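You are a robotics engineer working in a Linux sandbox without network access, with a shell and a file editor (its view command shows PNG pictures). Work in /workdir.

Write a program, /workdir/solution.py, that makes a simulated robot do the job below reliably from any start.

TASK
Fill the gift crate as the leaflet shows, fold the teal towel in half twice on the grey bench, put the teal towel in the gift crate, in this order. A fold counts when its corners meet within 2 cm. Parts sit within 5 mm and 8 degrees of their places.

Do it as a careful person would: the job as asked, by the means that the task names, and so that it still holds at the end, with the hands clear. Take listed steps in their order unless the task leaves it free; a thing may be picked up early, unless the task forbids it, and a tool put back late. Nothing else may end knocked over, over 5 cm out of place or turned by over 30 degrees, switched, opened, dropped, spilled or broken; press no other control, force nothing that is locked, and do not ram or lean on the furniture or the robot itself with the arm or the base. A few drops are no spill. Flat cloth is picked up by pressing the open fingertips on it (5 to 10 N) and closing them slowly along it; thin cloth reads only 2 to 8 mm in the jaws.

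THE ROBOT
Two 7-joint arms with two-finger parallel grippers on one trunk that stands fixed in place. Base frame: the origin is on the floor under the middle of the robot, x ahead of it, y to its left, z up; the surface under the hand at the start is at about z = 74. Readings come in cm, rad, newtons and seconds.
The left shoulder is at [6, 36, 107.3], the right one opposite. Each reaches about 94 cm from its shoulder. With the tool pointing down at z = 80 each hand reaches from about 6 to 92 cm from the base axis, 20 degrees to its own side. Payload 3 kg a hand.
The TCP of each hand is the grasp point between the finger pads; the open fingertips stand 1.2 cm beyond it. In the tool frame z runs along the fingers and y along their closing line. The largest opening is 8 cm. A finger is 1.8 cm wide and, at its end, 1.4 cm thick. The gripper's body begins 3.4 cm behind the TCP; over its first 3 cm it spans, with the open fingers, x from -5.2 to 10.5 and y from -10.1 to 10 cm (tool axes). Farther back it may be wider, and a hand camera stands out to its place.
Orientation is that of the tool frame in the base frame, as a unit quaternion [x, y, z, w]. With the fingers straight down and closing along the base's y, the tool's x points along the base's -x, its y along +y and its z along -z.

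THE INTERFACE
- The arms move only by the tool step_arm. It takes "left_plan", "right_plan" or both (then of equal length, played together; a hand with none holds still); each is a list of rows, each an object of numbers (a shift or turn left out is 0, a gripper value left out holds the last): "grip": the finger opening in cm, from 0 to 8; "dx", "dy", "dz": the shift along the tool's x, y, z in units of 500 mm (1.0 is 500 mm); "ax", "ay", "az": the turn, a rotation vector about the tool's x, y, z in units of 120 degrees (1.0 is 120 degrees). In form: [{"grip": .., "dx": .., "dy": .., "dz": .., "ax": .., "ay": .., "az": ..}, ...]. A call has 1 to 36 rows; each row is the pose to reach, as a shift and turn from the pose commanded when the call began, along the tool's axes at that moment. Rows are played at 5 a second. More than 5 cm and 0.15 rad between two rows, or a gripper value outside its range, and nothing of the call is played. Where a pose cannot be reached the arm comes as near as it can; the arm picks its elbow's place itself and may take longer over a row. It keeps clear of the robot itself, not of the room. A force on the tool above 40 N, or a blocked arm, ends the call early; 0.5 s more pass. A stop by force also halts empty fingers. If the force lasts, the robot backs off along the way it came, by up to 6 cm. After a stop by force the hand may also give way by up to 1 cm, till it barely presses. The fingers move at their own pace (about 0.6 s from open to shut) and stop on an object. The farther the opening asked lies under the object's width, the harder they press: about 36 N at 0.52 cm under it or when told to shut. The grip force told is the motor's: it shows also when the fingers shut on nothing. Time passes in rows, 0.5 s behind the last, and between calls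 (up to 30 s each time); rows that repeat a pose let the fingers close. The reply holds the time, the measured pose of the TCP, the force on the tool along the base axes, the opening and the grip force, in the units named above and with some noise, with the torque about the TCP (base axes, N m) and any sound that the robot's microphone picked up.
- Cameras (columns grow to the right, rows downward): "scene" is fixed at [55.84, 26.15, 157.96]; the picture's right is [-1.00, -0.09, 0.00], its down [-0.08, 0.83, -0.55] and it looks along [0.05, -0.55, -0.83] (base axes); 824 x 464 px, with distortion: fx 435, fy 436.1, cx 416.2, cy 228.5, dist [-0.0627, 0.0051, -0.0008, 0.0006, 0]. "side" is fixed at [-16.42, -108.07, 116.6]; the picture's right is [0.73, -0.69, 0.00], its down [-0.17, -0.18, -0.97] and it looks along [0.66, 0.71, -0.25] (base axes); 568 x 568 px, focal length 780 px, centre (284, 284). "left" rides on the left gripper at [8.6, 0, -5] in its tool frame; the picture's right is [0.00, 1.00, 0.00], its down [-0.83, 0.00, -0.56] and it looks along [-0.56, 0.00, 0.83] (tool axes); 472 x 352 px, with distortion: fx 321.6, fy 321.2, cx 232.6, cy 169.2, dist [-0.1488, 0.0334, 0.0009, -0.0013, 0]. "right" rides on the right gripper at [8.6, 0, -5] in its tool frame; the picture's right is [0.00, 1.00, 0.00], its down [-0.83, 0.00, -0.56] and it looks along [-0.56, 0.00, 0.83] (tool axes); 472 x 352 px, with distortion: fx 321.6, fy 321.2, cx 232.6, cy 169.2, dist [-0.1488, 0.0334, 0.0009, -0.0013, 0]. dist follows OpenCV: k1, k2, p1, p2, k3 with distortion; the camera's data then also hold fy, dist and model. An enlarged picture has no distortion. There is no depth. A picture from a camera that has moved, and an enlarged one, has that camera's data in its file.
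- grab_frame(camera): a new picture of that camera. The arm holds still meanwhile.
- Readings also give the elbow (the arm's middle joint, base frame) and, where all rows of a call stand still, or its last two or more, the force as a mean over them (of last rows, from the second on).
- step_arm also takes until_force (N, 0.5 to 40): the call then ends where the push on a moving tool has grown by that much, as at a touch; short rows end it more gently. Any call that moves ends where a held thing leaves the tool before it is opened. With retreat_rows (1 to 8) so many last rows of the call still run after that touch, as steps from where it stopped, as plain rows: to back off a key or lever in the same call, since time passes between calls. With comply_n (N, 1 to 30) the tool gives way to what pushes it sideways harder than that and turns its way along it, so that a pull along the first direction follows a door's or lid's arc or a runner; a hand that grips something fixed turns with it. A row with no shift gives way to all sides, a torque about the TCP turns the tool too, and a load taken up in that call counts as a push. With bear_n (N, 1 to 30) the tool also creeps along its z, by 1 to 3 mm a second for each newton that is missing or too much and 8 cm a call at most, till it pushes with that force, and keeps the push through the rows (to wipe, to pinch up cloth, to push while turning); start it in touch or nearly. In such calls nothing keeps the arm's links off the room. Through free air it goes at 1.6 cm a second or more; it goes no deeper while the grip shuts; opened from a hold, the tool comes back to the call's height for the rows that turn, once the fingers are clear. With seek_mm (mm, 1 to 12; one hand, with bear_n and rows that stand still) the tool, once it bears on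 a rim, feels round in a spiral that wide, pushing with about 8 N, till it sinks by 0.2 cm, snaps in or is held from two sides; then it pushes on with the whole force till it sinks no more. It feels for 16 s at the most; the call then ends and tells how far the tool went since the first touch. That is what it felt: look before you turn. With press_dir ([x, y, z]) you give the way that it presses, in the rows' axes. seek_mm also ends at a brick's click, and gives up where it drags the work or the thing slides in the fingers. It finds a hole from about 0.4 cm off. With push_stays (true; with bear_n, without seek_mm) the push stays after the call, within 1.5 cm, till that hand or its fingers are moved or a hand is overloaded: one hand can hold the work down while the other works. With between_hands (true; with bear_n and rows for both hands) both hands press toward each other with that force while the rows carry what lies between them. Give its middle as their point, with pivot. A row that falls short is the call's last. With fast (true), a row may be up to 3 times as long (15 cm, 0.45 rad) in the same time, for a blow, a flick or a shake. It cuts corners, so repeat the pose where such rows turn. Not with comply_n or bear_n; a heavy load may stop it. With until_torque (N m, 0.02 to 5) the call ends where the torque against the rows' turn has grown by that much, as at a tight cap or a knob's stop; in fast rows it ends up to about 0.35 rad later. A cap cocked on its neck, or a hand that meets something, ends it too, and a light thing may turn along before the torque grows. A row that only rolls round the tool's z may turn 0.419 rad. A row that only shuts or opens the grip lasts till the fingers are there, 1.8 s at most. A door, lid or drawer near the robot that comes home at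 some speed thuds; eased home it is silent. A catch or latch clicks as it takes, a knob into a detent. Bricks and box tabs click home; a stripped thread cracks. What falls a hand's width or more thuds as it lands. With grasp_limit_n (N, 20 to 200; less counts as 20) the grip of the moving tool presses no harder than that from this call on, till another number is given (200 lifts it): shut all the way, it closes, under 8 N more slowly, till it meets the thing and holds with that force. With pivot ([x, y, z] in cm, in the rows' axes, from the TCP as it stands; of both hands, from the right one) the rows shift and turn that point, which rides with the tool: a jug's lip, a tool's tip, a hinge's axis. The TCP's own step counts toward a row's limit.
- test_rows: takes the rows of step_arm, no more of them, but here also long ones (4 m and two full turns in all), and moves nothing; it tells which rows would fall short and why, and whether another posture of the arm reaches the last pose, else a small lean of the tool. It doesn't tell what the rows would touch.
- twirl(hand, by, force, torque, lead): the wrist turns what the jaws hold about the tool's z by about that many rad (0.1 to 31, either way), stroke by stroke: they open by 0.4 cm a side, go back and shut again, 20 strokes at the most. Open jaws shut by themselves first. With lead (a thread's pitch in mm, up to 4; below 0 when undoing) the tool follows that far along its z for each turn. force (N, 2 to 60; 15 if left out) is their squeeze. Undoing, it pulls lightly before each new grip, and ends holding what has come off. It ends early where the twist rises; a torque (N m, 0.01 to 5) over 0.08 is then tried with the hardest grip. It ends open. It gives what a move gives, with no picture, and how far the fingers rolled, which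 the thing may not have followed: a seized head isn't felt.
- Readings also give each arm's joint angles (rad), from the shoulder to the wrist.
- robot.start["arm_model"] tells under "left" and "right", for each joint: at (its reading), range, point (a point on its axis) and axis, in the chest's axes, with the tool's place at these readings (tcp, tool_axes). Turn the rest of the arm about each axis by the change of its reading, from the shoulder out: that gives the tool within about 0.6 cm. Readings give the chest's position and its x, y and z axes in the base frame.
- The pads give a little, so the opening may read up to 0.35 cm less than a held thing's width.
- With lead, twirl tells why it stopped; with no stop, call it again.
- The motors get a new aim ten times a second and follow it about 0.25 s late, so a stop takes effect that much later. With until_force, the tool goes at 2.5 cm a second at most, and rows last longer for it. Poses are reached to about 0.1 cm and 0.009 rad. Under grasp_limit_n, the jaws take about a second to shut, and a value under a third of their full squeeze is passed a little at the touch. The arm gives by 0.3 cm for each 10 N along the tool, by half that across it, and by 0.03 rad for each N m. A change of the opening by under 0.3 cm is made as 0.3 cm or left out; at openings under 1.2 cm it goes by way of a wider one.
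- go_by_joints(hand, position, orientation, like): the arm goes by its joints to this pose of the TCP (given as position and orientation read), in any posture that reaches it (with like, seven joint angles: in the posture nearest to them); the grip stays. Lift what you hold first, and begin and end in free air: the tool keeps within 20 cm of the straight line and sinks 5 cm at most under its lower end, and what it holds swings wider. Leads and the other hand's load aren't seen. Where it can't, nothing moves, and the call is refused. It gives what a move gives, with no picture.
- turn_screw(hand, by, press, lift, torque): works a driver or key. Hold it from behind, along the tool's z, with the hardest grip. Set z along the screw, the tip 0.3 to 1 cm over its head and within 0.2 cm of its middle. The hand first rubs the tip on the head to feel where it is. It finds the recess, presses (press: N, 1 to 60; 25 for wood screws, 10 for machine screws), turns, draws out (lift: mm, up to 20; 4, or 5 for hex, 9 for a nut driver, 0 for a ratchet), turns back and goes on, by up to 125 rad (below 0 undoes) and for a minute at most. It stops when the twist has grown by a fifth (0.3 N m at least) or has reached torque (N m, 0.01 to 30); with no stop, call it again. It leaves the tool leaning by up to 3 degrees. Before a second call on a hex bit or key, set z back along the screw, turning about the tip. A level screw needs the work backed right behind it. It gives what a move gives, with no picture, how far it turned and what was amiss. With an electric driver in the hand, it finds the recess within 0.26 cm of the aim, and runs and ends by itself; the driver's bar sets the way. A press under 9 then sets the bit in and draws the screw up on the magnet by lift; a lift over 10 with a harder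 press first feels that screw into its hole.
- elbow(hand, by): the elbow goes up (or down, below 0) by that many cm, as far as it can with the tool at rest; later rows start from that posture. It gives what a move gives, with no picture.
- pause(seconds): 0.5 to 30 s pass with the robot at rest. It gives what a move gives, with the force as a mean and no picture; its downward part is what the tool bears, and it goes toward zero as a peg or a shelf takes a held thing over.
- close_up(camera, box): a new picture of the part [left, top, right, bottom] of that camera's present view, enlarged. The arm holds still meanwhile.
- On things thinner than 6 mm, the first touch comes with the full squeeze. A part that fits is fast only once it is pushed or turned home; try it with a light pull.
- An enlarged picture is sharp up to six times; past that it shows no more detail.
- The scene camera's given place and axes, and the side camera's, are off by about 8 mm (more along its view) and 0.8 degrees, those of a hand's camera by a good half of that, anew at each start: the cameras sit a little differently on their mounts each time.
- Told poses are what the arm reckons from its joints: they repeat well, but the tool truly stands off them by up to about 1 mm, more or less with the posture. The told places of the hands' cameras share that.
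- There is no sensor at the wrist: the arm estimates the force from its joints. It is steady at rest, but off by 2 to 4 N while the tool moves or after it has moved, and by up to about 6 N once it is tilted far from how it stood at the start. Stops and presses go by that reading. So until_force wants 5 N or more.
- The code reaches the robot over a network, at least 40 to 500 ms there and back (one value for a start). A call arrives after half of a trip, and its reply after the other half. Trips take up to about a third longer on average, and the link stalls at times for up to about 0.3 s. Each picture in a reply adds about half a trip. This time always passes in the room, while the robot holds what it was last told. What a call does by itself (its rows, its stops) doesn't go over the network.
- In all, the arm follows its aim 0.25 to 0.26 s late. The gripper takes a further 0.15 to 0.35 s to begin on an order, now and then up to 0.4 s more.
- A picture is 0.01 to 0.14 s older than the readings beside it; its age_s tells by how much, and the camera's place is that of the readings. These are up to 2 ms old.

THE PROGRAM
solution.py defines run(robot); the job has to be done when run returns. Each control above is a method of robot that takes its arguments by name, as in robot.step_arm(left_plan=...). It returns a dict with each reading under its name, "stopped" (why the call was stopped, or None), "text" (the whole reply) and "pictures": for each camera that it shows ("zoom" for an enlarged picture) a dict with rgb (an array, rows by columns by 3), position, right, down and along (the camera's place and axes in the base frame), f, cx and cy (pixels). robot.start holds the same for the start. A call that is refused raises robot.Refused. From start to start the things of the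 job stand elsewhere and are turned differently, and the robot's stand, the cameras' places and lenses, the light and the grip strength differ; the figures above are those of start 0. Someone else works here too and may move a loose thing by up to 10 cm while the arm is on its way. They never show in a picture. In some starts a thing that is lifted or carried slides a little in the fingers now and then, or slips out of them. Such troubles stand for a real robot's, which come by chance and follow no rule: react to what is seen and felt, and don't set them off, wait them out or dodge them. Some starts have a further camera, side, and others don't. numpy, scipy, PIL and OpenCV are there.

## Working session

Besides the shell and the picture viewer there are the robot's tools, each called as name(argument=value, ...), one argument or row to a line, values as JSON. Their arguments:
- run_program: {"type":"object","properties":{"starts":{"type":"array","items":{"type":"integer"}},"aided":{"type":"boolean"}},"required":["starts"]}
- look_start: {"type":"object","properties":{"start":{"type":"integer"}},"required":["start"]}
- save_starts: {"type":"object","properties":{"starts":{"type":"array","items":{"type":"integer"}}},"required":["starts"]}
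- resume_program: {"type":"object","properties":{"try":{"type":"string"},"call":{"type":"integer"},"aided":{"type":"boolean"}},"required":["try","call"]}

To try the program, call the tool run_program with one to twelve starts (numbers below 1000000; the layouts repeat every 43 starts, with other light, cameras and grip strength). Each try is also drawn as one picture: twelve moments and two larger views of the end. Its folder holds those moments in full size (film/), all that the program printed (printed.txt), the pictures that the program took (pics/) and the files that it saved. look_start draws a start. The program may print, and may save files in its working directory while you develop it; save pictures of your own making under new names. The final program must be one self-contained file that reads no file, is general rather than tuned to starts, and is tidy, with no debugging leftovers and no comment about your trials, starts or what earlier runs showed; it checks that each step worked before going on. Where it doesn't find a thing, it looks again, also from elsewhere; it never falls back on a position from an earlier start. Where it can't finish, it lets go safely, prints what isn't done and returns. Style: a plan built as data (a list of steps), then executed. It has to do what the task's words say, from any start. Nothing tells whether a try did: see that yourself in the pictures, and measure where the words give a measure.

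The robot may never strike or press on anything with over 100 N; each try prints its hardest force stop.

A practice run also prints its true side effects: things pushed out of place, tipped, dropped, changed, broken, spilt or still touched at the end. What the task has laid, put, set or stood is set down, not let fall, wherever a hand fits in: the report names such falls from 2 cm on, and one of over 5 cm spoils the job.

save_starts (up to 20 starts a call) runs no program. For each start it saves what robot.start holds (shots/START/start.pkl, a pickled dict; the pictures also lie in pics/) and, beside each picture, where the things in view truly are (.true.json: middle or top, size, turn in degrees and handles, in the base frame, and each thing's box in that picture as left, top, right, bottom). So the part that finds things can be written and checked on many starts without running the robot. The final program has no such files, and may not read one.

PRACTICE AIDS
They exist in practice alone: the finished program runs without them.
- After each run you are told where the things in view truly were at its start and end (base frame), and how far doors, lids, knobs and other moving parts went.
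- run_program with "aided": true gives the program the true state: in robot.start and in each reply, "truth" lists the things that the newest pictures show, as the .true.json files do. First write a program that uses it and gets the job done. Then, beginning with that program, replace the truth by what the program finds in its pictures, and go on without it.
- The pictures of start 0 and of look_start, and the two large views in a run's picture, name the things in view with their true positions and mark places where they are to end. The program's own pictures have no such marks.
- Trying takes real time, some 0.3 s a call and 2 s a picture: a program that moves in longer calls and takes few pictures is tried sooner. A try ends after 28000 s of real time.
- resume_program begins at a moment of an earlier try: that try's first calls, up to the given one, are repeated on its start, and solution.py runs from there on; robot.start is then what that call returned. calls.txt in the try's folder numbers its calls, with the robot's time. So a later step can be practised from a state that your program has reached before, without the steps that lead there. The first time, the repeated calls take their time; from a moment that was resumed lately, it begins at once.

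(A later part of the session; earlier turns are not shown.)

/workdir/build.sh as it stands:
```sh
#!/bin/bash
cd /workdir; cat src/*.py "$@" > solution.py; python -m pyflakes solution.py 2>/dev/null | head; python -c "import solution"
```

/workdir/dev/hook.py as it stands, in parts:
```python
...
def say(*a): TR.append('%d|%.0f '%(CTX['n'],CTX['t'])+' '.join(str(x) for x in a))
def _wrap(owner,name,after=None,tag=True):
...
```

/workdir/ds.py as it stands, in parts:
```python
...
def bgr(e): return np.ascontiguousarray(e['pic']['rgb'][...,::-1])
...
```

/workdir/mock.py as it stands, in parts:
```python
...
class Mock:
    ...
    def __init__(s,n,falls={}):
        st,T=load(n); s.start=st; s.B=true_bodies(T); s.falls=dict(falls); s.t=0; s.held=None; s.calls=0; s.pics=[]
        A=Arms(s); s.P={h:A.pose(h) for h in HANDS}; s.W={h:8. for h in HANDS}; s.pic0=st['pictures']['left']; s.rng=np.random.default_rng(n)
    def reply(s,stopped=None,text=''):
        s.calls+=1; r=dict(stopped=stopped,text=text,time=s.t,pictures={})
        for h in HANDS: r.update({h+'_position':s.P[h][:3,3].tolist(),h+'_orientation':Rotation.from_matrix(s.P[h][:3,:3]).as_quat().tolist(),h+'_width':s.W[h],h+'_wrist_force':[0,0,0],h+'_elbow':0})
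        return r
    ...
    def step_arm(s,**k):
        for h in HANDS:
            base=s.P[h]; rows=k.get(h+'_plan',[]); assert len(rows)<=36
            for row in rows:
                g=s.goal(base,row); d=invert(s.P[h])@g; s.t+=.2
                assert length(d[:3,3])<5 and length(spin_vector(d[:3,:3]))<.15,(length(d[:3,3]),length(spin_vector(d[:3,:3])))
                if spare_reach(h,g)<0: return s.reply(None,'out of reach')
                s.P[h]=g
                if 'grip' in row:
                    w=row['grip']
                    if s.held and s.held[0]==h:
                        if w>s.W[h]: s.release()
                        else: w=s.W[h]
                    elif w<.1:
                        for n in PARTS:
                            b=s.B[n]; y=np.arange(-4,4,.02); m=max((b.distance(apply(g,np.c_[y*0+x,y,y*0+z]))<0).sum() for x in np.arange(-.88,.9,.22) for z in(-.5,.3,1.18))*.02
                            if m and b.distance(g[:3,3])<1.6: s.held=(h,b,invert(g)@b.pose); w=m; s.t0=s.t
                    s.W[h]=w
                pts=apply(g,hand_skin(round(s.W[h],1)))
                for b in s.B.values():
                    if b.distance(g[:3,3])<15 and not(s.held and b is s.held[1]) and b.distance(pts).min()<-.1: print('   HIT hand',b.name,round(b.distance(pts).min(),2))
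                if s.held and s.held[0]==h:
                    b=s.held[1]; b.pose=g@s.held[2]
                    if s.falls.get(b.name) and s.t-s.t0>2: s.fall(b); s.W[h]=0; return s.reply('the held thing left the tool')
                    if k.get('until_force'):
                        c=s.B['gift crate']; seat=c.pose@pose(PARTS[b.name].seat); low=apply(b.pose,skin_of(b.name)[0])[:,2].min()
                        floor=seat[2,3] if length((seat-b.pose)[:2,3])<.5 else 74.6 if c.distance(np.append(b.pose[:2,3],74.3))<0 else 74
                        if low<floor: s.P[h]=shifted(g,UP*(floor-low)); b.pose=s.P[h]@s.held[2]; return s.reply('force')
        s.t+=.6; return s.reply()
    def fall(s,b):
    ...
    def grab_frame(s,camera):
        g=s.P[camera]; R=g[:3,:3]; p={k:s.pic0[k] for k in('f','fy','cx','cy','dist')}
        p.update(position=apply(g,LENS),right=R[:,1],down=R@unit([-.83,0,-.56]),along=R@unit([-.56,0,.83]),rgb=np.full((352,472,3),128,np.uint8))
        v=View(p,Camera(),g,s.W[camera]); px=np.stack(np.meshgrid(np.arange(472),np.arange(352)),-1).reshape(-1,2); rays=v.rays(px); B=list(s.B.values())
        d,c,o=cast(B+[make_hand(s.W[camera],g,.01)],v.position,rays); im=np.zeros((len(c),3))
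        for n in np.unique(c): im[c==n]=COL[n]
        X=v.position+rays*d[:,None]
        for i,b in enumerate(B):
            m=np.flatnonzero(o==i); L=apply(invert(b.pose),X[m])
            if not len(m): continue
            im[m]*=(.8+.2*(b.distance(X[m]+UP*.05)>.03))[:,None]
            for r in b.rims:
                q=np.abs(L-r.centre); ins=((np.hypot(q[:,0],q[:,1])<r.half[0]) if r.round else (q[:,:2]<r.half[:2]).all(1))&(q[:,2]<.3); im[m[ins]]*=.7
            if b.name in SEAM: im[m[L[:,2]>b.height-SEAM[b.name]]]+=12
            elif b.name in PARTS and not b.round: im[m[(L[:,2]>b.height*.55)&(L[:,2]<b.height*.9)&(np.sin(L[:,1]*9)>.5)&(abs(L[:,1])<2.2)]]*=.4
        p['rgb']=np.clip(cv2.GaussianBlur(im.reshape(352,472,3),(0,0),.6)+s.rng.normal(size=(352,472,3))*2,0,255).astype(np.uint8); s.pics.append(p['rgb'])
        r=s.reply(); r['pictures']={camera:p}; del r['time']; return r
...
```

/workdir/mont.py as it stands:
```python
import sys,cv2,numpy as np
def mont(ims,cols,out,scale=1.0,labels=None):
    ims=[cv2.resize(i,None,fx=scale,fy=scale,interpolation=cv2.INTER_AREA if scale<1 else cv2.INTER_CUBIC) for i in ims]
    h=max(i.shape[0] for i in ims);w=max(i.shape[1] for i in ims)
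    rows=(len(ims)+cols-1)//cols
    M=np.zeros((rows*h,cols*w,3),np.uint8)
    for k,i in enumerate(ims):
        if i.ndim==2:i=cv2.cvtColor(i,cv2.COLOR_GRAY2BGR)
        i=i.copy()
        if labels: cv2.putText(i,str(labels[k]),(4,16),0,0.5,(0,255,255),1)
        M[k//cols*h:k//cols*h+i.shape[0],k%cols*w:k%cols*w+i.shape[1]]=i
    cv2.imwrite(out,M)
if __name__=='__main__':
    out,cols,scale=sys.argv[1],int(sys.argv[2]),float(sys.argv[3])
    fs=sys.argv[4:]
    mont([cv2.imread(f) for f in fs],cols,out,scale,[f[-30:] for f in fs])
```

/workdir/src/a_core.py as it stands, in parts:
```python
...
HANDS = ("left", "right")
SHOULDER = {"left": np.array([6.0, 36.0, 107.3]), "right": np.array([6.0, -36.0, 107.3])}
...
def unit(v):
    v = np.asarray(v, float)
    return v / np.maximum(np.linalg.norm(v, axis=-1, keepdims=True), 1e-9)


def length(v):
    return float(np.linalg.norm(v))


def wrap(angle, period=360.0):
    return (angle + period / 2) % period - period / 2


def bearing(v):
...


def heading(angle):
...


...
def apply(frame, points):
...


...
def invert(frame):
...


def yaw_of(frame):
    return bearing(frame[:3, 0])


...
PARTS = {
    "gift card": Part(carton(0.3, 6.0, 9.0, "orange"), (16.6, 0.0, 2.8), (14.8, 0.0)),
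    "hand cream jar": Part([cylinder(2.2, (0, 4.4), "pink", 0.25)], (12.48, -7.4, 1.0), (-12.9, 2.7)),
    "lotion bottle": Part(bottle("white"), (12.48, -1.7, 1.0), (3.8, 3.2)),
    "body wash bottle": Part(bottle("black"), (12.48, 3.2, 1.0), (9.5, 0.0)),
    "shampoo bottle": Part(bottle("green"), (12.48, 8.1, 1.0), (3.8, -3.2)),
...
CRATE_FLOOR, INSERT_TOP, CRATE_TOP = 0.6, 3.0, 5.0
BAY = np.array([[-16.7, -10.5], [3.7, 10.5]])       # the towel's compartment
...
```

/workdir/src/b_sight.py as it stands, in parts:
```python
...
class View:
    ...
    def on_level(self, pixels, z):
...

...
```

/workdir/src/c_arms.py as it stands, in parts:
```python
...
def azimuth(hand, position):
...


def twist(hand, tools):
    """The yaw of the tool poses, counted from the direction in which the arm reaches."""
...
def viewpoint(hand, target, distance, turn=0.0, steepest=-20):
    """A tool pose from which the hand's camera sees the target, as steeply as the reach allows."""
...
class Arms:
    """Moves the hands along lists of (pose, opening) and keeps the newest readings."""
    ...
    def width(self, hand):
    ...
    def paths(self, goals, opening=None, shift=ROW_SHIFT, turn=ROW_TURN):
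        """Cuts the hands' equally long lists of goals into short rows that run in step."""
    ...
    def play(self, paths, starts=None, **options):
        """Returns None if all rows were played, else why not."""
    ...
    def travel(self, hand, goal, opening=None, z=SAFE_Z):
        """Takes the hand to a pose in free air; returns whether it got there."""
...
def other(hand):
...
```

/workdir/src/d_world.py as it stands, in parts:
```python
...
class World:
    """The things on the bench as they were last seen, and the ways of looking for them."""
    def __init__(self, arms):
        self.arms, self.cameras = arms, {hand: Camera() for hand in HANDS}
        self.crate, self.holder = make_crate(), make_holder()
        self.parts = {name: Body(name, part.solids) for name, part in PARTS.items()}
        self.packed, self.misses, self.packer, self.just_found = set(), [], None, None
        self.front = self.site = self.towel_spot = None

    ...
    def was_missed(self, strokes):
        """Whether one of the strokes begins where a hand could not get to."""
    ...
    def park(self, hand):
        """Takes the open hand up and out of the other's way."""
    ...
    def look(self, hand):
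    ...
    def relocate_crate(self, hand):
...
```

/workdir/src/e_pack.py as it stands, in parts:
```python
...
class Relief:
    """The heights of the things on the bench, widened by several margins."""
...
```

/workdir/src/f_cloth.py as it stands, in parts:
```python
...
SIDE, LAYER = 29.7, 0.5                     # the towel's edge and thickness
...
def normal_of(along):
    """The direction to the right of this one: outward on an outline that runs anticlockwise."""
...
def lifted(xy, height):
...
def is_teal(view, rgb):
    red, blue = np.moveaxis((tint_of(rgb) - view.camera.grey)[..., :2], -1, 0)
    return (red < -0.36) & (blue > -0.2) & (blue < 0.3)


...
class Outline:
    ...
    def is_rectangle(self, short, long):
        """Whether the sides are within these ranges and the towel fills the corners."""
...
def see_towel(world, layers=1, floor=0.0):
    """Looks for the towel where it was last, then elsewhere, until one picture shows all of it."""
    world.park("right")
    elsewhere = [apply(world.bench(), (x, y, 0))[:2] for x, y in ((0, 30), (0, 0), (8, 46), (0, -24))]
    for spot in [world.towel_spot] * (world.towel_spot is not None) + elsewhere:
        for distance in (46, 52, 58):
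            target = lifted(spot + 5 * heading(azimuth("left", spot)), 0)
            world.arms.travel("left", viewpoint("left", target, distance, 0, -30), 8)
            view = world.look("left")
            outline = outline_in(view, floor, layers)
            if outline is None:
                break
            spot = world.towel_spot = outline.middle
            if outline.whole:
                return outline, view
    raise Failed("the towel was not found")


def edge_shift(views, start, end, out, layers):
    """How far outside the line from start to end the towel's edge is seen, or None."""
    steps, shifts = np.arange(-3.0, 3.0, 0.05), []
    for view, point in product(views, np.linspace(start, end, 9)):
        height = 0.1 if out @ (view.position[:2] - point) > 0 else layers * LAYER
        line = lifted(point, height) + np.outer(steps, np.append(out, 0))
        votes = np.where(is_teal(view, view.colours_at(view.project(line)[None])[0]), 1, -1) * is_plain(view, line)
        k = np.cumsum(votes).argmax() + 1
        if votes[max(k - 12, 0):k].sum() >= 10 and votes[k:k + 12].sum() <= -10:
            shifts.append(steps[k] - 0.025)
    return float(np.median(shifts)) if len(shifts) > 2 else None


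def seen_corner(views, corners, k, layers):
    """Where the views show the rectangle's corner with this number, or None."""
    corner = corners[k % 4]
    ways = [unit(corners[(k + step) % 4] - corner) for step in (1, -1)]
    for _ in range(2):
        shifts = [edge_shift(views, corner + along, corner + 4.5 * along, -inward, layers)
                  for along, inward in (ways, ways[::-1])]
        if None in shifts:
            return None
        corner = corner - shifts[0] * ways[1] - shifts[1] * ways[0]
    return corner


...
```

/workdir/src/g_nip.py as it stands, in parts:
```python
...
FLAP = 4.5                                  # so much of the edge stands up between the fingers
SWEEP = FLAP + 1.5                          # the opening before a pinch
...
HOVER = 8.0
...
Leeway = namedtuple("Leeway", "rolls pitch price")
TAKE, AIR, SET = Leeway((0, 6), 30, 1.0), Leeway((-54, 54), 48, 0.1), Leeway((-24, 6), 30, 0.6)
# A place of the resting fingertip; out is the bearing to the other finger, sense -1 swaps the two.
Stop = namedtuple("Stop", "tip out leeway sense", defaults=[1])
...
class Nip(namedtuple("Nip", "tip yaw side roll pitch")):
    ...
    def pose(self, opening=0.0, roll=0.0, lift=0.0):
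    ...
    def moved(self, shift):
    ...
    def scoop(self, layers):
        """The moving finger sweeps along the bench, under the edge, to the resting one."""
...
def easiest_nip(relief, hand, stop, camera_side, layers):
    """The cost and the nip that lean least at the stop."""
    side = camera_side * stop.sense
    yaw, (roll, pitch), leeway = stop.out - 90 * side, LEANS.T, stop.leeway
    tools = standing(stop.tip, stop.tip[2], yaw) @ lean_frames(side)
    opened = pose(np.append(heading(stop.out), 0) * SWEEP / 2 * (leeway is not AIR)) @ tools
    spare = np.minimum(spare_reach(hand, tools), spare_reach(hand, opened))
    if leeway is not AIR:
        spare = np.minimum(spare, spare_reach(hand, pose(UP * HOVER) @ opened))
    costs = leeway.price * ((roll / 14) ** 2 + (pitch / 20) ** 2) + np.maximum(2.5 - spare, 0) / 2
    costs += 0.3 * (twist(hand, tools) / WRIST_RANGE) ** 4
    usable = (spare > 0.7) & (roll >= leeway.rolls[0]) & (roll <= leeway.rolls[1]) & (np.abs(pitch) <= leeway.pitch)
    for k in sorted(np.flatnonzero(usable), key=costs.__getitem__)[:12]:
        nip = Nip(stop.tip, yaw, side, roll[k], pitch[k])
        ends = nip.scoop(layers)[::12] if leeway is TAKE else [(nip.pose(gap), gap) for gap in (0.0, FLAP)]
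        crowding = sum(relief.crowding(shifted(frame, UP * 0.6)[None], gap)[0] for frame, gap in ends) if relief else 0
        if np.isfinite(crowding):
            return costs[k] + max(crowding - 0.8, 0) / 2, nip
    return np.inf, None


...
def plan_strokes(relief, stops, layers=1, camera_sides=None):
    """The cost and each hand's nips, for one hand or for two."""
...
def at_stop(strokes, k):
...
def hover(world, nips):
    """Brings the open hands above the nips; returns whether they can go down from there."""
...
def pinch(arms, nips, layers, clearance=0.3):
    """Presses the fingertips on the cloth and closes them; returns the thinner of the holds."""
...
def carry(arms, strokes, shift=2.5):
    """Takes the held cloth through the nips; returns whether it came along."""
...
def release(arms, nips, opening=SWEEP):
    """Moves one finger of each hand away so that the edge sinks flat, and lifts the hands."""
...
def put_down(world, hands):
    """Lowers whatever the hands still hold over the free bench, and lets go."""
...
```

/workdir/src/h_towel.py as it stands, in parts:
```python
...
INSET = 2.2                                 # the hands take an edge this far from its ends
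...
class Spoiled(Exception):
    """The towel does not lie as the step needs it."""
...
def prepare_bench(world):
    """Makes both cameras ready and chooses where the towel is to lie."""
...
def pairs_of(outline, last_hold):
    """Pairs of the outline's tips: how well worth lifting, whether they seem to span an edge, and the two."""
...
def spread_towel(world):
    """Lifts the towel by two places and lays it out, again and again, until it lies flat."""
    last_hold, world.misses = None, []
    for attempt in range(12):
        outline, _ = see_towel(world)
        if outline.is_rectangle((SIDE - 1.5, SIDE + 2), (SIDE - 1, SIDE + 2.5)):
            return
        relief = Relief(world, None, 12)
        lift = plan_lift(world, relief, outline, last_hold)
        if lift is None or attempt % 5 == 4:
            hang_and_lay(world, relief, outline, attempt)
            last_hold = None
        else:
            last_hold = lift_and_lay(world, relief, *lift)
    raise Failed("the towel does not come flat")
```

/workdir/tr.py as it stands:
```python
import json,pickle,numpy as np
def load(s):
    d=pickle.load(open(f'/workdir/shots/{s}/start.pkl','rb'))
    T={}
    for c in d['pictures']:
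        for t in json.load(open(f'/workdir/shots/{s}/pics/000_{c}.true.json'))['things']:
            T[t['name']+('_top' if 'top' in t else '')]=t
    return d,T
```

```bash
cd /workdir && cat > src/i_fold.py <<'E'
# ---------------------------------------------------------------- folding the towel and putting it away

# Folding: the share of the way across, and the height of the fingertips.
FOLD_PATH = ((0.0, 2.8), (0.15, 6.8), (0.5, 11.3), (0.8, 7.8), (0.95, 4.0))
# Lifting the folded towel until it hangs, and laying it down: how far back from where it lies, and how high.
RAISE_PATH = ((1.0, 5.8), (6.0, 12.8), (10.0, 19.0), (10.0, 25.0))
LOWER_PATH = ((9.5, 25.0), (9.5, 13.5), (6.5, 9.2), (2.0, 5.2), (0.0, 2.0))
# layers: ranges of the short and the long side, and of what the fingers read with all layers between them
SHAPES = {1: ((SIDE - 1.5, SIDE + 2), (SIDE - 1, SIDE + 2.5), (0.12, 1.2)),
          2: ((12.6, 15.6), (SIDE - 1, SIDE + 2), (0.62, 1.9)),
          4: ((12.6, 16.2), (13.2, 17.2), (1.2, 3.0))}
# A hand takes the edge at one corner and lands by another; aside is its place from there along the edge.
Hold = namedtuple("Hold", "corner landing aside")


def see_sheet(world, layers, floor=0.0):
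    """The corners of the towel, anticlockwise, if it lies as a neat rectangle of so many layers."""
    outline, view = see_towel(world, layers, floor)
    if not outline.is_rectangle(*SHAPES[layers][:2]):
        raise Spoiled(f"the towel does not lie neatly in {layers} layers")
    seen = [seen_corner([view], outline.corners, k, layers, floor) for k in range(4)]
    return np.array([rough if corner is None else corner for rough, corner in zip(outline.corners, seen)])


def outward(corners, k):
    """The outward direction of the side that begins at this corner."""
    return normal_of(unit(corners[(k + 1) % 4] - corners[k]))


def side_toward(corners, direction):
    return max(range(4), key=lambda k: outward(corners, k) @ direction)


def fold_stops(corners, k, hold, layers, drag):
    """The stops that take this side to the opposite one, after pulling the towel some way along."""
    out, far = outward(corners, k), outward(corners, (k + 2) % 4)
    pin = corners[hold.corner] - FLAP * out - hold.aside * normal_of(out)
    landing = corners[hold.landing] - FLAP * far + hold.aside * normal_of(far) + drag * out
    start = pin + drag * out
    stops = [Stop(lifted(pin, 0.4 * layers), bearing(out), TAKE), Stop(lifted(pin, 2.0), bearing(out), SET)]
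    stops += [Stop(lifted(start + (landing - start) * share, z), bearing(out), SWING) for share, z in FOLD_PATH]
    return stops + [Stop(lifted(landing, 0.6 + 0.9 * layers), bearing(far), SET, -1)]


def on_free_bench(world, points):
    x, y, _ = apply(invert(world.front), [lifted(point, 0) for point in points]).T
    return x.min() > 2.5 and y.min() > 13.5 and y.max() < 62


def fold_options(world, corners, layers):
    """The sides that can be folded over, with the hands' holds and the sides for their cameras."""
    for k in range(4):
        ends = [(k, (k - 1) % 4), ((k + 1) % 4, (k + 2) % 4)]
        along = -normal_of(outward(corners, k))
        if layers == 1:
            holds = [Hold(*ends[0], INSET), Hold(*ends[1], -INSET)]
            for way in (1, -1):
                if way * along @ world.site[:2, 1] < 0.6:
                    yield k, dict(zip(HANDS, holds[::way])), None
        elif abs(along @ world.open_side) > 0.7:
            way = 1 if along @ world.open_side < 0 else -1
            inset = length(corners[ends[0][0]] - corners[ends[1][0]]) / 2 - 1.0
            for hand in HANDS:
                yield k, {hand: Hold(*ends[way < 0], way * inset)}, {hand: (-way,)}


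def plan_fold(world, relief, corners, layers):
    best, choice = np.inf, None
    for (k, holds, sides), drag in product(fold_options(world, corners, layers), (0, 4, 8, 12)):
        out = outward(corners, k)
        folded = corners + drag * out
        for near, far in ((k, k - 1), ((k + 1) % 4, (k + 2) % 4)):
            folded[near] = (folded[near] + folded[far]) / 2
        if drag / 4 >= best or not on_free_bench(world, folded):
            continue
        cost, strokes = plan_strokes(relief, {hand: fold_stops(corners, k, hold, layers, drag)
                                              for hand, hold in holds.items()}, layers, sides)
        cost += drag / 4 + (1 + out @ world.site[:2, 0]) * (layers == 1)
        if layers == 2 and cost < best:
            cost += min(plan_stowing(world, relief, folded, (k + 2) % 4)[0], 20)
        if cost < best and not world.was_missed(strokes):
            best, choice = cost, (k, holds, drag, strokes)
    if choice is None:
        raise Spoiled("the towel cannot be folded where it lies")
    return choice


def sight_corners(world, hands, corners, numbers, layers):
    """The corners as the hands' cameras show the numbered ones now, or None if one is not there."""
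    views = [world.look(hand) for hand in hands]
    seen = [seen_corner(views, corners, k, layers) for k in numbers]
    if any(corner is None for corner in seen):
        return None
    now = corners + np.mean(seen - corners[numbers], axis=0)
    now[numbers] = seen
    return now


def take_edge(world, strokes, corners, numbers, layers, pins):
    """Pinches all layers of the edge; pins tells from the corners where. Returns the corners, or None."""
    arms, nips = world.arms, at_stop(strokes, 0)
    if not hover(world, nips):
        world.misses += [nip.pose() for nip in nips.values()]
        return None
    corners = sight_corners(world, nips, corners, numbers, layers)
    if corners is None:
        return None
    nips = {hand: nip.moved(pins(corners)[hand] - nip.tip[:2]) for hand, nip in nips.items()}
    if pinch(arms, nips, layers) > SHAPES[layers][2][0]:
        return corners
    arms.play({hand: nip.scoop(layers)[::-1] for hand, nip in nips.items()})
    arms.play(arms.paths({hand: [nip.pose(SWEEP, lift=HOVER)] for hand, nip in nips.items()}))
    return None


def fold_towel(world, layers):
    """Folds the towel, which lies in so many layers, in half."""
    arms, world.misses = world.arms, []
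    for _ in range(4):
        corners, relief = see_sheet(world, layers), Relief(world, None, 12)
        k, holds, drag, strokes = plan_fold(world, relief, corners, layers)

        def stops_for(seen, pull):
            return {hand: fold_stops(seen, k, hold, layers, pull) for hand, hold in holds.items()}

        def strokes_for(seen, pull):
            return {hand: [nip._replace(tip=stop.tip) for nip, stop in zip(strokes[hand], stops)]
                    for hand, stops in stops_for(seen, pull).items()}

        corners = take_edge(world, strokes, corners, [hold.corner for hold in holds.values()], layers,
                            lambda seen: {hand: stops[0].tip[:2] for hand, stops in stops_for(seen, 0).items()})
        if corners is None:
            continue
        if carry(arms, {hand: nips[1:-2] for hand, nips in strokes_for(corners, drag).items()}, 2.0):
            corners = corners + drag * outward(corners, k)
            seen = sight_corners(world, holds, corners, [hold.landing for hold in holds.values()], layers)
            landing = strokes_for(corners if seen is None else seen, 0)
            if carry(arms, {hand: nips[-2:] for hand, nips in landing.items()}, 1.5):
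                release(arms, at_stop(landing, -1))
                world.open_side = outward(corners, (k + 2) % 4)
                world.towel_spot = corners.mean(0) + world.open_side * SIDE / 4
                return
        put_down(world, holds)
    raise Spoiled("the towel's edge cannot be taken")


def end_pin(corners, k):
    return (corners[k] + corners[(k + 1) % 4]) / 2 - FLAP * outward(corners, k)


def plan_stowing(world, relief, corners, k):
    """The cheapest stroke that takes the folded towel by this side and lays it in the middle of its bay."""
    out, pin = outward(corners, k), end_pin(corners, k)
    bay = apply(world.crate.pose, (*BAY.mean(0), 0))[:2]
    reach = (pin - corners.mean(0)) @ out
    options = [(np.inf, None)]
    for hand, turn in product(HANDS, (90, 180, 270)):
        way = yaw_of(world.crate.pose) + turn
        stops = [Stop(lifted(pin, 1.5), bearing(out), TAKE)]
        stops += [Stop(lifted(pin - back * out, z), bearing(out), SWING) for back, z in RAISE_PATH]
        stops += [Stop(lifted(bay + (reach - back) * heading(way), z + CRATE_FLOOR), way, SWING if back else SET)
                  for back, z in LOWER_PATH]
        cost, strokes = plan_strokes(relief, {hand: stops}, 4)
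        if np.isfinite(cost) and not world.was_missed(strokes):
            options.append((cost + abs(wrap(way - bearing(out))) / 120, strokes))
    return min(options, key=lambda option: option[0])


def stow_towel(world):
    """Carries the folded towel by its open end into the crate."""
    arms, world.misses = world.arms, []
    for _ in range(4):
        corners = see_sheet(world, 4)
        world.park(other(world.packer))
        world.relocate_crate(world.packer)
        k = side_toward(corners, world.open_side)
        _, strokes = plan_stowing(world, Relief(world, None, 12), corners, k)
        if strokes is None:
            raise Spoiled("the folded towel cannot be taken where it lies")
        (hand, nips), = strokes.items()
        views_of = [k if heading(nips[0].yaw) @ (corners[k] - corners.mean(0)) < 0 else (k + 1) % 4]
        seen = take_edge(world, strokes, corners, views_of, 4, lambda now: {hand: end_pin(now, k)})
        if seen is None:
            continue
        if not carry(arms, {hand: nips[1:-4]}) or not carry(arms, {hand: nips[-4:]}, 1.5):
            put_down(world, [hand])
            raise Spoiled("the towel slipped on the way")
        release(arms, {hand: nips[-1]}, FLAP)
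        world.towel_spot = nips[-1].tip[:2]
        return
    raise Spoiled("the folded towel cannot be taken")


def check_towel(world):
    corners = see_sheet(world, 4, CRATE_FLOOR)
    inside = apply(invert(world.crate.pose), [lifted(corner, 0) for corner in corners])[:, :2]
    if (inside < BAY[0] - 0.5).any() or (inside > BAY[1] + 0.5).any():
        raise Spoiled("the towel does not lie inside the crate")


E
cat > src/z_run.py <<'E'
# ---------------------------------------------------------------- the plan

Step = namedtuple("Step", "goal action arguments", defaults=[()])
SPREAD = Step("spread the towel", spread_towel)
PLAN = [
    Step("find the things", World.survey),
    *(Step(f"put the {name} in its place", pack, (name,)) for name in PARTS),
    Step("check the filled crate", check_packing),
    Step("choose a place for folding", prepare_bench),
    SPREAD,
    Step("fold the towel in half", fold_towel, (1,)),
    Step("fold it in half again", fold_towel, (2,)),
    Step("put the towel in the crate", stow_towel),
    Step("check the towel in the crate", check_towel),
]
FRESH_STARTS = 4


def run(robot):
    world, number, restarts = World(Arms(robot)), 0, 0
    while number < len(PLAN):
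        try:
            PLAN[number].action(world, *PLAN[number].arguments)
            number += 1
        except (Spoiled, Failed, robot.Refused) as trouble:
            if not isinstance(trouble, Spoiled) or restarts == FRESH_STARTS:
                print(f"Stopped: {trouble}. Not done: " + "; ".join(step.goal for step in PLAN[number:]))
                break
            number, restarts = PLAN.index(SPREAD), restarts + 1
    for hand in HANDS:
        world.park(hand)
E
python - <<'E'
def sub(f,a,b):
    s=open(f).read(); assert a in s,(f,a); open(f,'w').write(s.replace(a,b,1))
f='src/f_cloth.py'
sub(f,"(red < -0.36) & (blue > -0.2) & (blue < 0.3)","(red < -0.28) & (blue > -0.12) & (blue < np.minimum(0.3, -0.6 * red))")
sub(f,'''    world.park("right")
''','')
sub(f,'''        for distance in (46, 52, 58):
            target = lifted(spot + 5 * heading(azimuth("left", spot)), 0)
            world.arms.travel("left", viewpoint("left", target, distance, 0, -30), 8)
            view = world.look("left")
''','''        hand = min(HANDS, key=lambda hand: length(spot - SHOULDER[hand][:2]) - 8 * (hand == "left"))
        world.park(other(hand))
        for distance in (34, 46, 52, 58)[layers < 4:]:
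            target = lifted(spot + distance / 9 * heading(azimuth(hand, spot)), 0)
            world.arms.travel(hand, viewpoint(hand, target, distance, 0, -30), 8)
            view = world.look(hand)
''')
sub(f,"def edge_shift(views, start, end, out, layers):","def edge_shift(views, start, end, out, layers, floor):")
sub(f,"line = lifted(point, height) +","line = lifted(point, floor + height) +")
sub(f,"def seen_corner(views, corners, k, layers):","def seen_corner(views, corners, k, layers, floor=0.0):")
sub(f,"-inward, layers)","-inward, layers, floor)")
sub('src/g_nip.py',"TAKE, AIR, SET = Leeway((0, 6), 30, 1.0), Leeway((-54, 54), 48, 0.1), Leeway((-24, 6), 30, 0.6)","TAKE, SET = Leeway((0, 6), 30, 1.0), Leeway((-24, 6), 30, 0.6)\nSWING, AIR = Leeway((-36, 36), 36, 0.15), Leeway((-54, 54), 48, 0.1)")
sub('src/g_nip.py',"SWEEP / 2 * (leeway is not AIR)) @ tools","SWEEP / 2 * (leeway in (TAKE, SET))) @ tools")
sub('src/g_nip.py',"    if leeway is not AIR:","    if leeway in (TAKE, SET):")
sub('src/d_world.py',"self.front = self.site = self.towel_spot = None","self.front = self.site = self.towel_spot = self.open_side = None")
sub('src/h_towel.py',"outline.is_rectangle((SIDE - 1.5, SIDE + 2), (SIDE - 1, SIDE + 2.5))","outline.is_rectangle(*SHAPES[1][:2])")
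E
cat > dev/towel.py <<'E'

# ---- towel hooks
def tw():
    t=TRUTH.get('teal towel')
    return (np.array(t['own_corners']),t['lies_open'],t['top_z']) if t else (np.zeros((4,3)),0,0)
def _see(r,w,layers=1,floor=0.):
    o=r[0]; C,op,top=tw(); LOG[-1].update(outline=o.points,layers=layers)
    say('see L%d'%layers,'area %.0f'%o.area,o.sides,'gap %.1f'%max(np.linalg.norm(o.points-c,axis=1).min() for c in o.corners),'open',op,'top',top,'LOG',len(LOG)-1)
_wrap(None,'see_towel',_see)
def _sheet(r,w,layers,floor=0.):
    C,op,top=tw(); D=np.linalg.norm(C[:,None]-C,axis=2)
    if layers==1: say('sheet err',np.array([C[np.linalg.norm(C[:,:2]-c,axis=1).argmin(),:2]-c for c in r]).ravel(),'z',C[:,2]); return
    u=w.open_side; A=np.c_[u,-normal_of(u)]
    if layers==2:
        S=C[np.argsort(C[:,:2]@A[:,1])]; P=[p[np.argsort(p[:,2])] for p in (S[:2],S[2:])]
        say('RESULT fold1',*[(p[1,:2]-p[0,:2])@A for p in P],'z',*[p[:,2] for p in P]); return
    S=C[np.argsort(C[:,2])]; k=side_toward(r,u)
    if floor: 
        k=min(range(4),key=lambda k:length(r[k]-C[:,:2].mean(0))); e=[unit(r[k]-r[(k+s)%4]) for s in(1,-1)]; e.sort(key=lambda v:-abs(v@CTX['way'])); A=np.c_[e[0],e[1]]
    elif (S[0,:2]-r.mean(0))@A[:,1]<0: A[:,1]*=-1
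    say('RESULT',('crate' if floor else 'fold2'),'max %.2f'%D.max(),*((S[1:,:2]-S[0,:2])@A),'z',S[:,2],apply(invert(w.crate.pose),lifted(r.mean(0),0))[:2] if floor else '')
_wrap(None,'see_sheet',_sheet)
_wrap(None,'pinch',lambda r,a,n,l,c=0:say('pinch',[(h,a.width(h),round(a.pose(h)[2,3],2),int(p.roll),int(p.pitch),int(twist(h,p.pose()))) for h,p in n.items()]))
_wrap(None,'stretch',lambda r,a,n:say('stretch %.1f'%length(n['left'].tip-n['right'].tip),r and round(r,1)))
_wrap(None,'plan_lift',lambda r,w,rl,o,l:(say('lift',r and r[1:],[(round(float(p[0]),1),bool(p[1]),round(length(p[2]-p[3]),1)) for p in pairs_of(o,l)[:3]]),r and LOG[-1].update(pins=[n[0].tip for n in r[0].values()])))
_wrap(None,'plan_fold',lambda r,w,rl,c,l:say('fold',l,'out %.0f'%bearing(outward(c,r[0])),list(r[1]),'drag',r[2],[(int(n[-1].roll),int(n[-1].pitch)) for n in r[3].values()]))
def _sight(r,w,h,c,n,l):
    C=tw()[0]
    say('  unseen corner LOG',len(LOG)) if r is None else say('sight moved',(r-c)[n].ravel(),'err',np.array([C[np.linalg.norm(C-lifted(p,.3),axis=1).argmin(),:2]-p for p in r[n]]).ravel())
_wrap(None,'sight_corners',_sight)
_wrap(None,'put_down',lambda r,w,h:say('  PUT DOWN'))
_wrap(None,'hover',lambda r,w,n:r or say('  no hover'))
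_wrap(None,'hang_and_lay',lambda r,*a:say('  hung'))
_wrap(None,'release',lambda r,a,n,o=0:CTX.update(way=heading(list(n.values())[0].yaw+90)))
_wrap(None,'carry',lambda r,a,s,*k:r or say('  carry failed',[a.width(h) for h in s]))
def _prep(w):
    prepare_bench(w); s=invert(w.front)@w.site; say('site',s[:2,3],'%.0f'%yaw_of(s),'front',w.front[:2,3],'%.1f'%yaw_of(w.front),[c.calibrated for c in w.cameras.values()])
PLAN=[s._replace(action=_prep) if s.action is prepare_bench else s for s in PLAN]
E
cat > dev/only.py <<'E'
PLAN=[s for s in PLAN if s.action not in (pack,check_packing)]; FRESH_STARTS=1
E
python - <<'E'
s=open('/workdir/mock.py').read()
s=s.replace("self_placeholder","")
s=s.replace("s.rng=np.random.default_rng(n)\n","s.rng=np.random.default_rng(n)\n        c=np.array(T['teal towel']['centre'][:2]); s.cloth=c+np.array([[-4,11],[-7,2],[-5,-6],[-1,-9],[4,-4],[10,-8],[12,-6],[6,3]]); s.stage=0; s.nip={}; s.pin={}\n")
s=s.replace("h+'_wrist_force':[0,0,0]","h+'_wrist_force':(unit((s.P[other(h)]-s.P[h])[:3,3])*max(0,length((s.P['left']-s.P['right'])[:3,3])-25.3)*3*(len(s.nip)==2)).tolist()")
s=s.replace("""                    w=row['grip']
""","""                    w=row['grip']
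                    if h in s.nip:
                        if w>1: del s.nip[h]; s.last=getattr(s,'last',{}); s.last[h]=g[:2,3]; s.let=True
                        else: w=s.W[h]
                    elif w<.1 and g[2,3]<78.5 and cv2.pointPolygonTest(s.cloth.astype(np.float32),tuple(g[:2,3].astype(float)),True)>-3: s.nip[h]=1; s.pin[h]=g[:2,3]; w=[.5,.5,.5,.9,1.5][min(s.stage,4)]; s.last={}
                    s.low=getattr(s,'low',{})
""")
s=s.replace("        s.t+=.6; return s.reply()","""        if getattr(s,'let',0) and not s.nip:
            s.let=False; s.stage+=1; L=list(s.last.values()); m=np.mean(L,0); h=list(s.last)[0]; y=unit(s.P[h][:2,1]); d=y*np.sign(y@(m-s.before)); n=normal_of(d)
            deep,wide,off=[(22,29.7,0),(29.7,29.7,0),(13.8,29.7,0),(15.5,13.8,0),(15.5,13.8,0)][min(s.stage,5)-1]
            s.cloth=np.array([m+d*a+n*b for a,b in((4.5,wide/2),(4.5,-wide/2),(4.5-deep,-wide/2),(4.5-deep,wide/2))]); print('   cloth',s.stage,s.cloth.mean(0),'t %.0f'%s.t)
        s.t+=.6; return s.reply()""")
s=s.replace("                s.P[h]=g\n                if 'grip'","                if h in s.nip and g[2,3]>83: s.before=np.mean([s.P[q][:2,3] for q in s.nip if q==h],0); s.before=s.before-(s.before-np.mean([s.P[q][:2,3] for q in s.nip],0))@np.outer(unit(g[:2,0]),unit(g[:2,0]))\n                s.P[h]=g\n                if 'grip'")
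s=s.replace("        p['rgb']=np.clip(","        Y=v.on_level(px,74.3+.5*(s.stage>2))[:,:2]; M=cv2.fillPoly(np.zeros((3000,3000),np.uint8),[np.round((s.cloth+(0,70))*20).astype(np.int32)],1); q=np.clip(np.round((Y+(0,70))*20).astype(int),0,2999); im[(M[q[:,1],q[:,0]]>0)&((c=='bench')|((c=='wood')&(X[:,2]<74.7)))]=(80,150,158)\n        p['rgb']=np.clip(")
open('/workdir/mock.py','w').write(s)
E
./build.sh dev/hook.py dev/towel.py dev/only.py && python mock.py 11; cat trace.txt | cut -c1-200
```

```text
   cloth 1 [68.97 17.36] t 100
   cloth 2 [63.96 17.5 ] t 160
Stopped: the towel was not found. Not done: spread the towel; fold the towel in half; fold it in half again; put the towel in the crate; check the towel in the crate
calls 108 pics 32 16s
19|20 stock right worst 
32|37 see L1 area 192 [13.84 22.71] gap 7.9 open 0 top 0 LOG 14
36|42 site [23. 37.] -0 front [ 41.6 -19.5] -0.0 [True, True]
38|44 see L1 area 192 [13.89 22.75] gap 7.7 open 0 top 0 LOG 17
38|44 lift (1, 1) [(9.3, False, 23.1)]
44|65 pinch [('left', 0.5, np.float64(76.97), 0, 0, -23), ('right', 0.5, np.float64(76.97), 0, 0, 101)]
53|86 stretch 18.7 25.6
61|111 see L1 area 641 [21.92 29.6 ] gap 0.3 open 0 top 0 LOG 18
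61|111 lift (-1, -1) [(18.2, True, 29.2), (10.4, True, 29.1), (10.4, False, 36.3)]
67|132 pinch [('left', 0.5, np.float64(76.97), 0, 0, -83), ('right', 0.5, np.float64(76.97), 0, 0, 54)]
72|147 stretch 24.8 25.1
108|198 end
```

```bash
cd /workdir && python - <<'E'
import pickle,numpy as np
from ds import bgr
from mont import mont
L=pickle.load(open('log.pkl','rb'))
mont([bgr(e) for e in L[17:23]],3,'v/a.png',0.7,[str(e['tool'][:3,3].round()) for e in L[17:23]])
E
```

```text
(no output)
```

View /workdir/v/a.png

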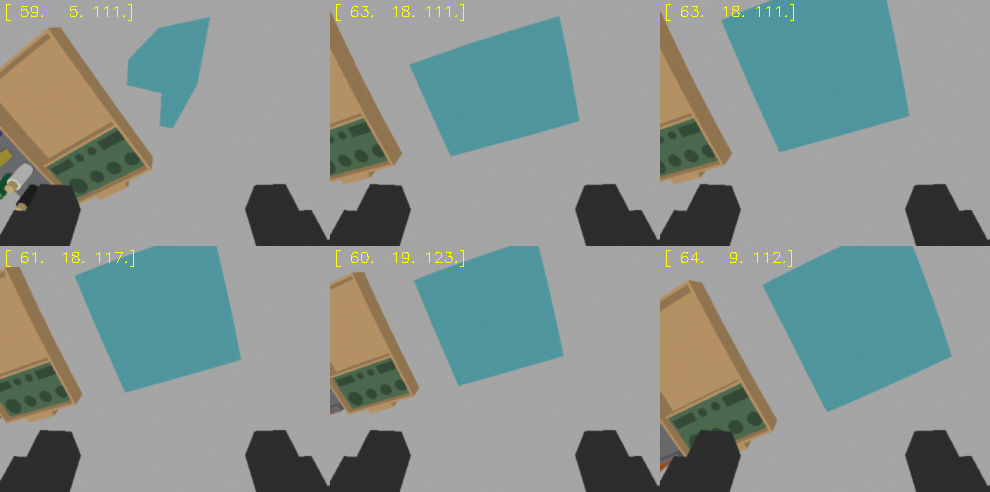

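```bash
cd /workdir && python - <<'E'
def sub(f,a,b):
    s=open(f).read(); assert a in s,(f,a); open(f,'w').write(s.replace(a,b,1))
f='src/f_cloth.py'
sub(f,"(34, 46, 52, 58)[layers < 4:]","(34, 48, 54, 60)[layers < 4:]")
sub(f,"lifted(spot + distance / 9 * heading","lifted(spot - distance / 20 * heading")
sub('dev/towel.py',"round(a.pose(h)[2,3],2)","round(float(a.pose(h)[2,3]),2)")
E
./build.sh dev/hook.py dev/towel.py dev/only.py && for s in 11 17; do python mock.py $s; cat trace.txt | cut -c1-200; done
```

```text
   cloth 1 [68.97 17.36] t 100
   cloth 2 [63.96 17.5 ] t 161
   cloth 3 [72.25 17.45] t 206
   cloth 4 [56.86 17.5 ] t 267
   cloth 5 [72.36 17.5 ] t 301
   cloth 6 [72.36 17.5 ] t 330
   cloth 7 [72.36 17.5 ] t 359
   cloth 8 [72.36 17.5 ] t 387
   cloth 9 [72.36 17.5 ] t 415
   cloth 10 [72.36 17.5 ] t 443
   cloth 11 [72.36 17.5 ] t 472
   cloth 12 [72.36 17.5 ] t 501
   cloth 13 [72.36 17.5 ] t 529
   cloth 14 [72.36 17.5 ] t 557
   cloth 15 [72.36 17.5 ] t 585
Stopped: the towel does not come flat. Not done: spread the towel; fold the towel in half; fold it in half again; put the towel in the crate; check the towel in the crate
calls 253 pics 38 30s
19|20 stock right worst 
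32|37 see L1 area 191 [13.89 22.77] gap 7.8 open 0 top 0 LOG 14
36|42 site [23. 37.] -0 front [ 41.6 -19.5] -0.0 [True, True]
38|44 see L1 area 191 [13.86 22.76] gap 7.8 open 0 top 0 LOG 17
38|44 lift (1, 1) [(9.1, False, 23.0)]
44|65 pinch [('left', 0.5, 76.97, 0, 0, -22), ('right', 0.5, 76.97, 0, 0, 101)]
53|87 stretch 18.6 25.5
61|112 see L1 area 641 [22.  29.6] gap 0.3 open 0 top 0 LOG 18
61|112 lift (-1, -1) [(18.2, True, 29.2), (10.5, True, 29.2), (10.3, False, 36.4)]
67|133 pinch [('left', 0.5, 76.97, 0, 0, -83), ('right', 0.5, 76.97, 0, 0, 54)]
72|147 stretch 24.8 25.1
80|172 see L1 area 868 [29.6 29.6] gap 0.3 open 0 top 0 LOG 19
82|173 see L1 area 868 [29.6  29.68] gap 0.3 open 0 top 0 LOG 20
82|173 sheet err [-49.13 -32.29 -49.13  -2.71 -78.73  -2.71 -78.68 -32.29] z [0. 0. 0. 0.]
82|173 fold 1 out -180 ['left', 'right'] drag 0 [(0, 0), (-12, 6)]
86|180 sight moved [0.   0.05 0.   0.  ] err [-49.13 -32.34 -49.13  -2.71]
90|193 pinch [('left', 0.5, 75.87, 0, 0, -82), ('right', 0.5, 75.87, 0, 0, 49)]
93|200 sight moved [-0.   -0.   -0.05 -0.  ] err [-78.68 -32.31 -78.68  -2.73]
101|218 see L2 area 395 [13.6 29.6] gap 0.3 open 0 top 0 LOG 25
101|218 RESULT fold1 [0. 0.] [0. 0.] z [0. 0.] [0. 0.]
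103|219 see L1 area 408 [13.76 29.92] gap 0.2 open 0 top 0 LOG 26
103|219 lift (-1, -1) [(18.3, True, 29.6), (18.3, True, 29.7), (10.4, False, 32.5)]
109|240 pinch [('left', 0.9, 76.97, 0, 0, -85), ('right', 0.9, 76.97, 0, 0, 57)]
114|253 stretch 25.3 25.2
122|279 see L1 area 214 [13.92 15.6 ] gap 0.3 open 0 top 0 LOG 27
122|279 lift None []
127|290 pinch [('left', 1.5, 78.17, 0, 0, -14)]
131|303   hung
134|307 see L1 area 212 [13.92 15.6 ] gap 0.4 open 0 top 0 LOG 28
134|307 lift None []
139|318 pinch [('left', 1.5, 78.17, 0, 0, -32)]
143|332   hung
146|336 see L1 area 212 [13.92 15.6 ] gap 0.4 open 0 top 0 LOG 29
146|336 lift None []
151|347 pinch [('left', 1.5, 78.17, 0, 0, -24)]
155|361   hung
158|365 see L1 area 212 [13.92 15.6 ] gap 0.4 open 0 top 0 LOG 30
158|365 lift None []
163|376 pinch [('left', 1.5, 78.17, 0, 0, -27)]
167|389   hung
170|393 see L1 area 212 [14.  15.6] gap 0.4 open 0 top 0 LOG 31
170|393 lift None []
175|404 pinch [('left', 1.5, 78.17, 0, 0, -29)]
179|417   hung
182|421 see L1 area 212 [13.92 15.6 ] gap 0.4 open 0 top 0 LOG 32
182|421 lift None []
187|432 pinch [('left', 1.5, 78.17, 0, 0, -21)]
191|445   hung
194|449 see L1 area 212 [13.92 15.6 ] gap 0.4 open 0 top 0 LOG 33
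194|449 lift None []
199|460 pinch [('left', 1.5, 78.17, 0, 0, -32)]
203|474   hung
206|478 see L1 area 212 [14.  15.6] gap 0.3 open 0 top 0 LOG 34
206|478 lift None []
211|489 pinch [('left', 1.5, 78.17, 0, 0, -32)]
215|503   hung
218|507 see L1 area 212 [13.92 15.6 ] gap 0.4 open 0 top 0 LOG 35
218|507 lift None []
223|518 pinch [('left', 1.5, 78.17, 0, 0, -27)]
227|531   hung
230|535 see L1 area 212 [13.92 15.6 ] gap 0.4 open 0 top 0 LOG 36
230|535 lift None []
235|546 pinch [('left', 1.5, 78.17, 0, 0, -30)]
239|559   hung
242|563 see L1 area 212 [13.92 15.6 ] gap 0.4 open 0 top 0 LOG 37
242|563 lift None []
247|574 pinch [('left', 1.5, 78.17, 0, 0, -21)]
251|587   hung
253|591 end
   cloth 1 [68.84 17.75] t 69
   cloth 2 [72.69 17.85] t 124
   cloth 3 [72.96 17.74] t 171
   cloth 4 [65.59 17.67] t 233
   cloth 5 [65.59 17.67] t 268
   cloth 6 [65.59 17.67] t 297
   cloth 7 [65.59 17.67] t 326
   cloth 8 [65.59 17.67] t 354
   cloth 9 [65.59 17.67] t 383
   cloth 10 [65.59 17.67] t 412
   cloth 11 [65.59 17.67] t 441
   cloth 12 [65.59 17.67] t 470
   cloth 13 [65.59 17.67] t 499
   cloth 14 [65.59 17.67] t 528
   cloth 15 [65.59 17.67] t 556
Stopped: the towel does not come flat. Not done: spread the towel; fold the towel in half; fold it in half again; put the towel in the crate; check the towel in the crate
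calls 242 pics 38 34s
19|21 stock right worst 
32|39 see L1 area 190 [13.81 22.61] gap 7.7 open 0 top 0 LOG 14
36|44 site [18. 37.] 0 front [ 56.3  -19.58] 1.5 [True, True]
38|46 see L1 area 190 [13.85 22.75] gap 7.8 open 0 top 0 LOG 17
38|46 lift None [(9.2, False, 23.1)]
43|56 pinch [('left', 0.5, 78.17, 0, 0, 14)]
47|71   hung
50|74 see L1 area 640 [21.99 29.69] gap 0.4 open 0 top 0 LOG 18
50|74 lift (-1, -1) [(18.2, True, 29.1), (18.1, True, 29.3), (10.3, False, 36.3)]
56|95 pinch [('left', 0.5, 76.97, 0, 0, -82), ('right', 0.5, 76.97, 0, 0, 55)]
61|110 stretch 24.7 24.9
69|136 see L1 area 866 [29.66 29.66] gap 0.4 open 0 top 0 LOG 19
71|136 see L1 area 866 [29.65 29.67] gap 0.4 open 0 top 0 LOG 20
71|136 sheet err [-57.46 -32.23 -58.27  -2.72 -87.76  -3.48 -86.95 -33.04] z [0. 0. 0. 0.]
71|136 fold 1 out -178 ['left', 'right'] drag 8 [(0, 0), (-12, 12)]
75|143 sight moved [0.05 0.   0.   0.  ] err [-57.51 -32.23 -58.27  -2.72]
79|156 pinch [('left', 0.5, 75.87, 0, 0, -82), ('right', 0.5, 75.87, 0, 0, 55)]
82|164   unseen corner LOG 25
90|183 see L2 area 395 [13.63 29.71] gap 0.4 open 0 top 0 LOG 25
90|183 RESULT fold1 [0. 0.] [0. 0.] z [0. 0.] [0. 0.]
92|184 see L1 area 408 [13.92 30.01] gap 0.3 open 0 top 0 LOG 26
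92|184 lift (-1, -1) [(18.3, True, 29.7), (18.3, True, 29.7), (10.3, False, 32.6)]
98|205 pinch [('left', 0.9, 76.97, 0, 0, -83), ('right', 0.9, 76.97, 0, 0, 59)]
103|220 stretch 25.3 25.0
111|245 see L1 area 213 [14.01 15.67] gap 0.4 open 0 top 0 LOG 27
111|245 lift None []
116|256 pinch [('left', 1.5, 78.17, 0, 0, 9)]
120|270   hung
123|274 see L1 area 213 [14.01 15.67] gap 0.4 open 0 top 0 LOG 28
123|274 lift None []
128|285 pinch [('left', 1.5, 78.17, 0, 0, 17)]
132|299   hung
135|303 see L1 area 213 [14.01 15.67] gap 0.4 open 0 top 0 LOG 29
135|303 lift None []
140|313 pinch [('left', 1.5, 78.17, 0, 0, -19)]
144|328   hung
147|331 see L1 area 213 [14.01 15.67] gap 0.4 open 0 top 0 LOG 30
147|331 lift None []
152|342 pinch [('left', 1.5, 78.17, 0, 0, 14)]
156|357   hung
159|360 see L1 area 213 [14.01 15.67] gap 0.4 open 0 top 0 LOG 31
159|360 lift None []
164|371 pinch [('left', 1.5, 78.17, 0, 0, 11)]
168|385   hung
171|389 see L1 area 213 [14.01 15.67] gap 0.4 open 0 top 0 LOG 32
171|389 lift None []
176|400 pinch [('left', 1.5, 78.17, 0, 0, 9)]
180|414   hung
183|418 see L1 area 213 [14.01 15.67] gap 0.3 open 0 top 0 LOG 33
183|418 lift None []
188|429 pinch [('left', 1.5, 78.17, 0, 0, 17)]
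192|443   hung
195|447 see L1 area 213 [14.01 15.67] gap 0.4 open 0 top 0 LOG 34
195|447 lift None []
200|458 pinch [('left', 1.5, 78.17, 0, 0, -19)]
204|472   hung
207|476 see L1 area 213 [14.01 15.67] gap 0.4 open 0 top 0 LOG 35
207|476 lift None []
212|487 pinch [('left', 1.5, 78.17, 0, 0, 14)]
216|501   hung
219|505 see L1 area 213 [14.01 15.67] gap 0.4 open 0 top 0 LOG 36
219|505 lift None []
224|515 pinch [('left', 1.5, 78.17, 0, 0, 11)]
228|530   hung
231|533 see L1 area 213 [14.01 15.67] gap 0.4 open 0 top 0 LOG 37
231|533 lift None []
236|544 pinch [('left', 1.5, 78.17, 0, 0, 9)]
240|559   hung
242|563 end
```

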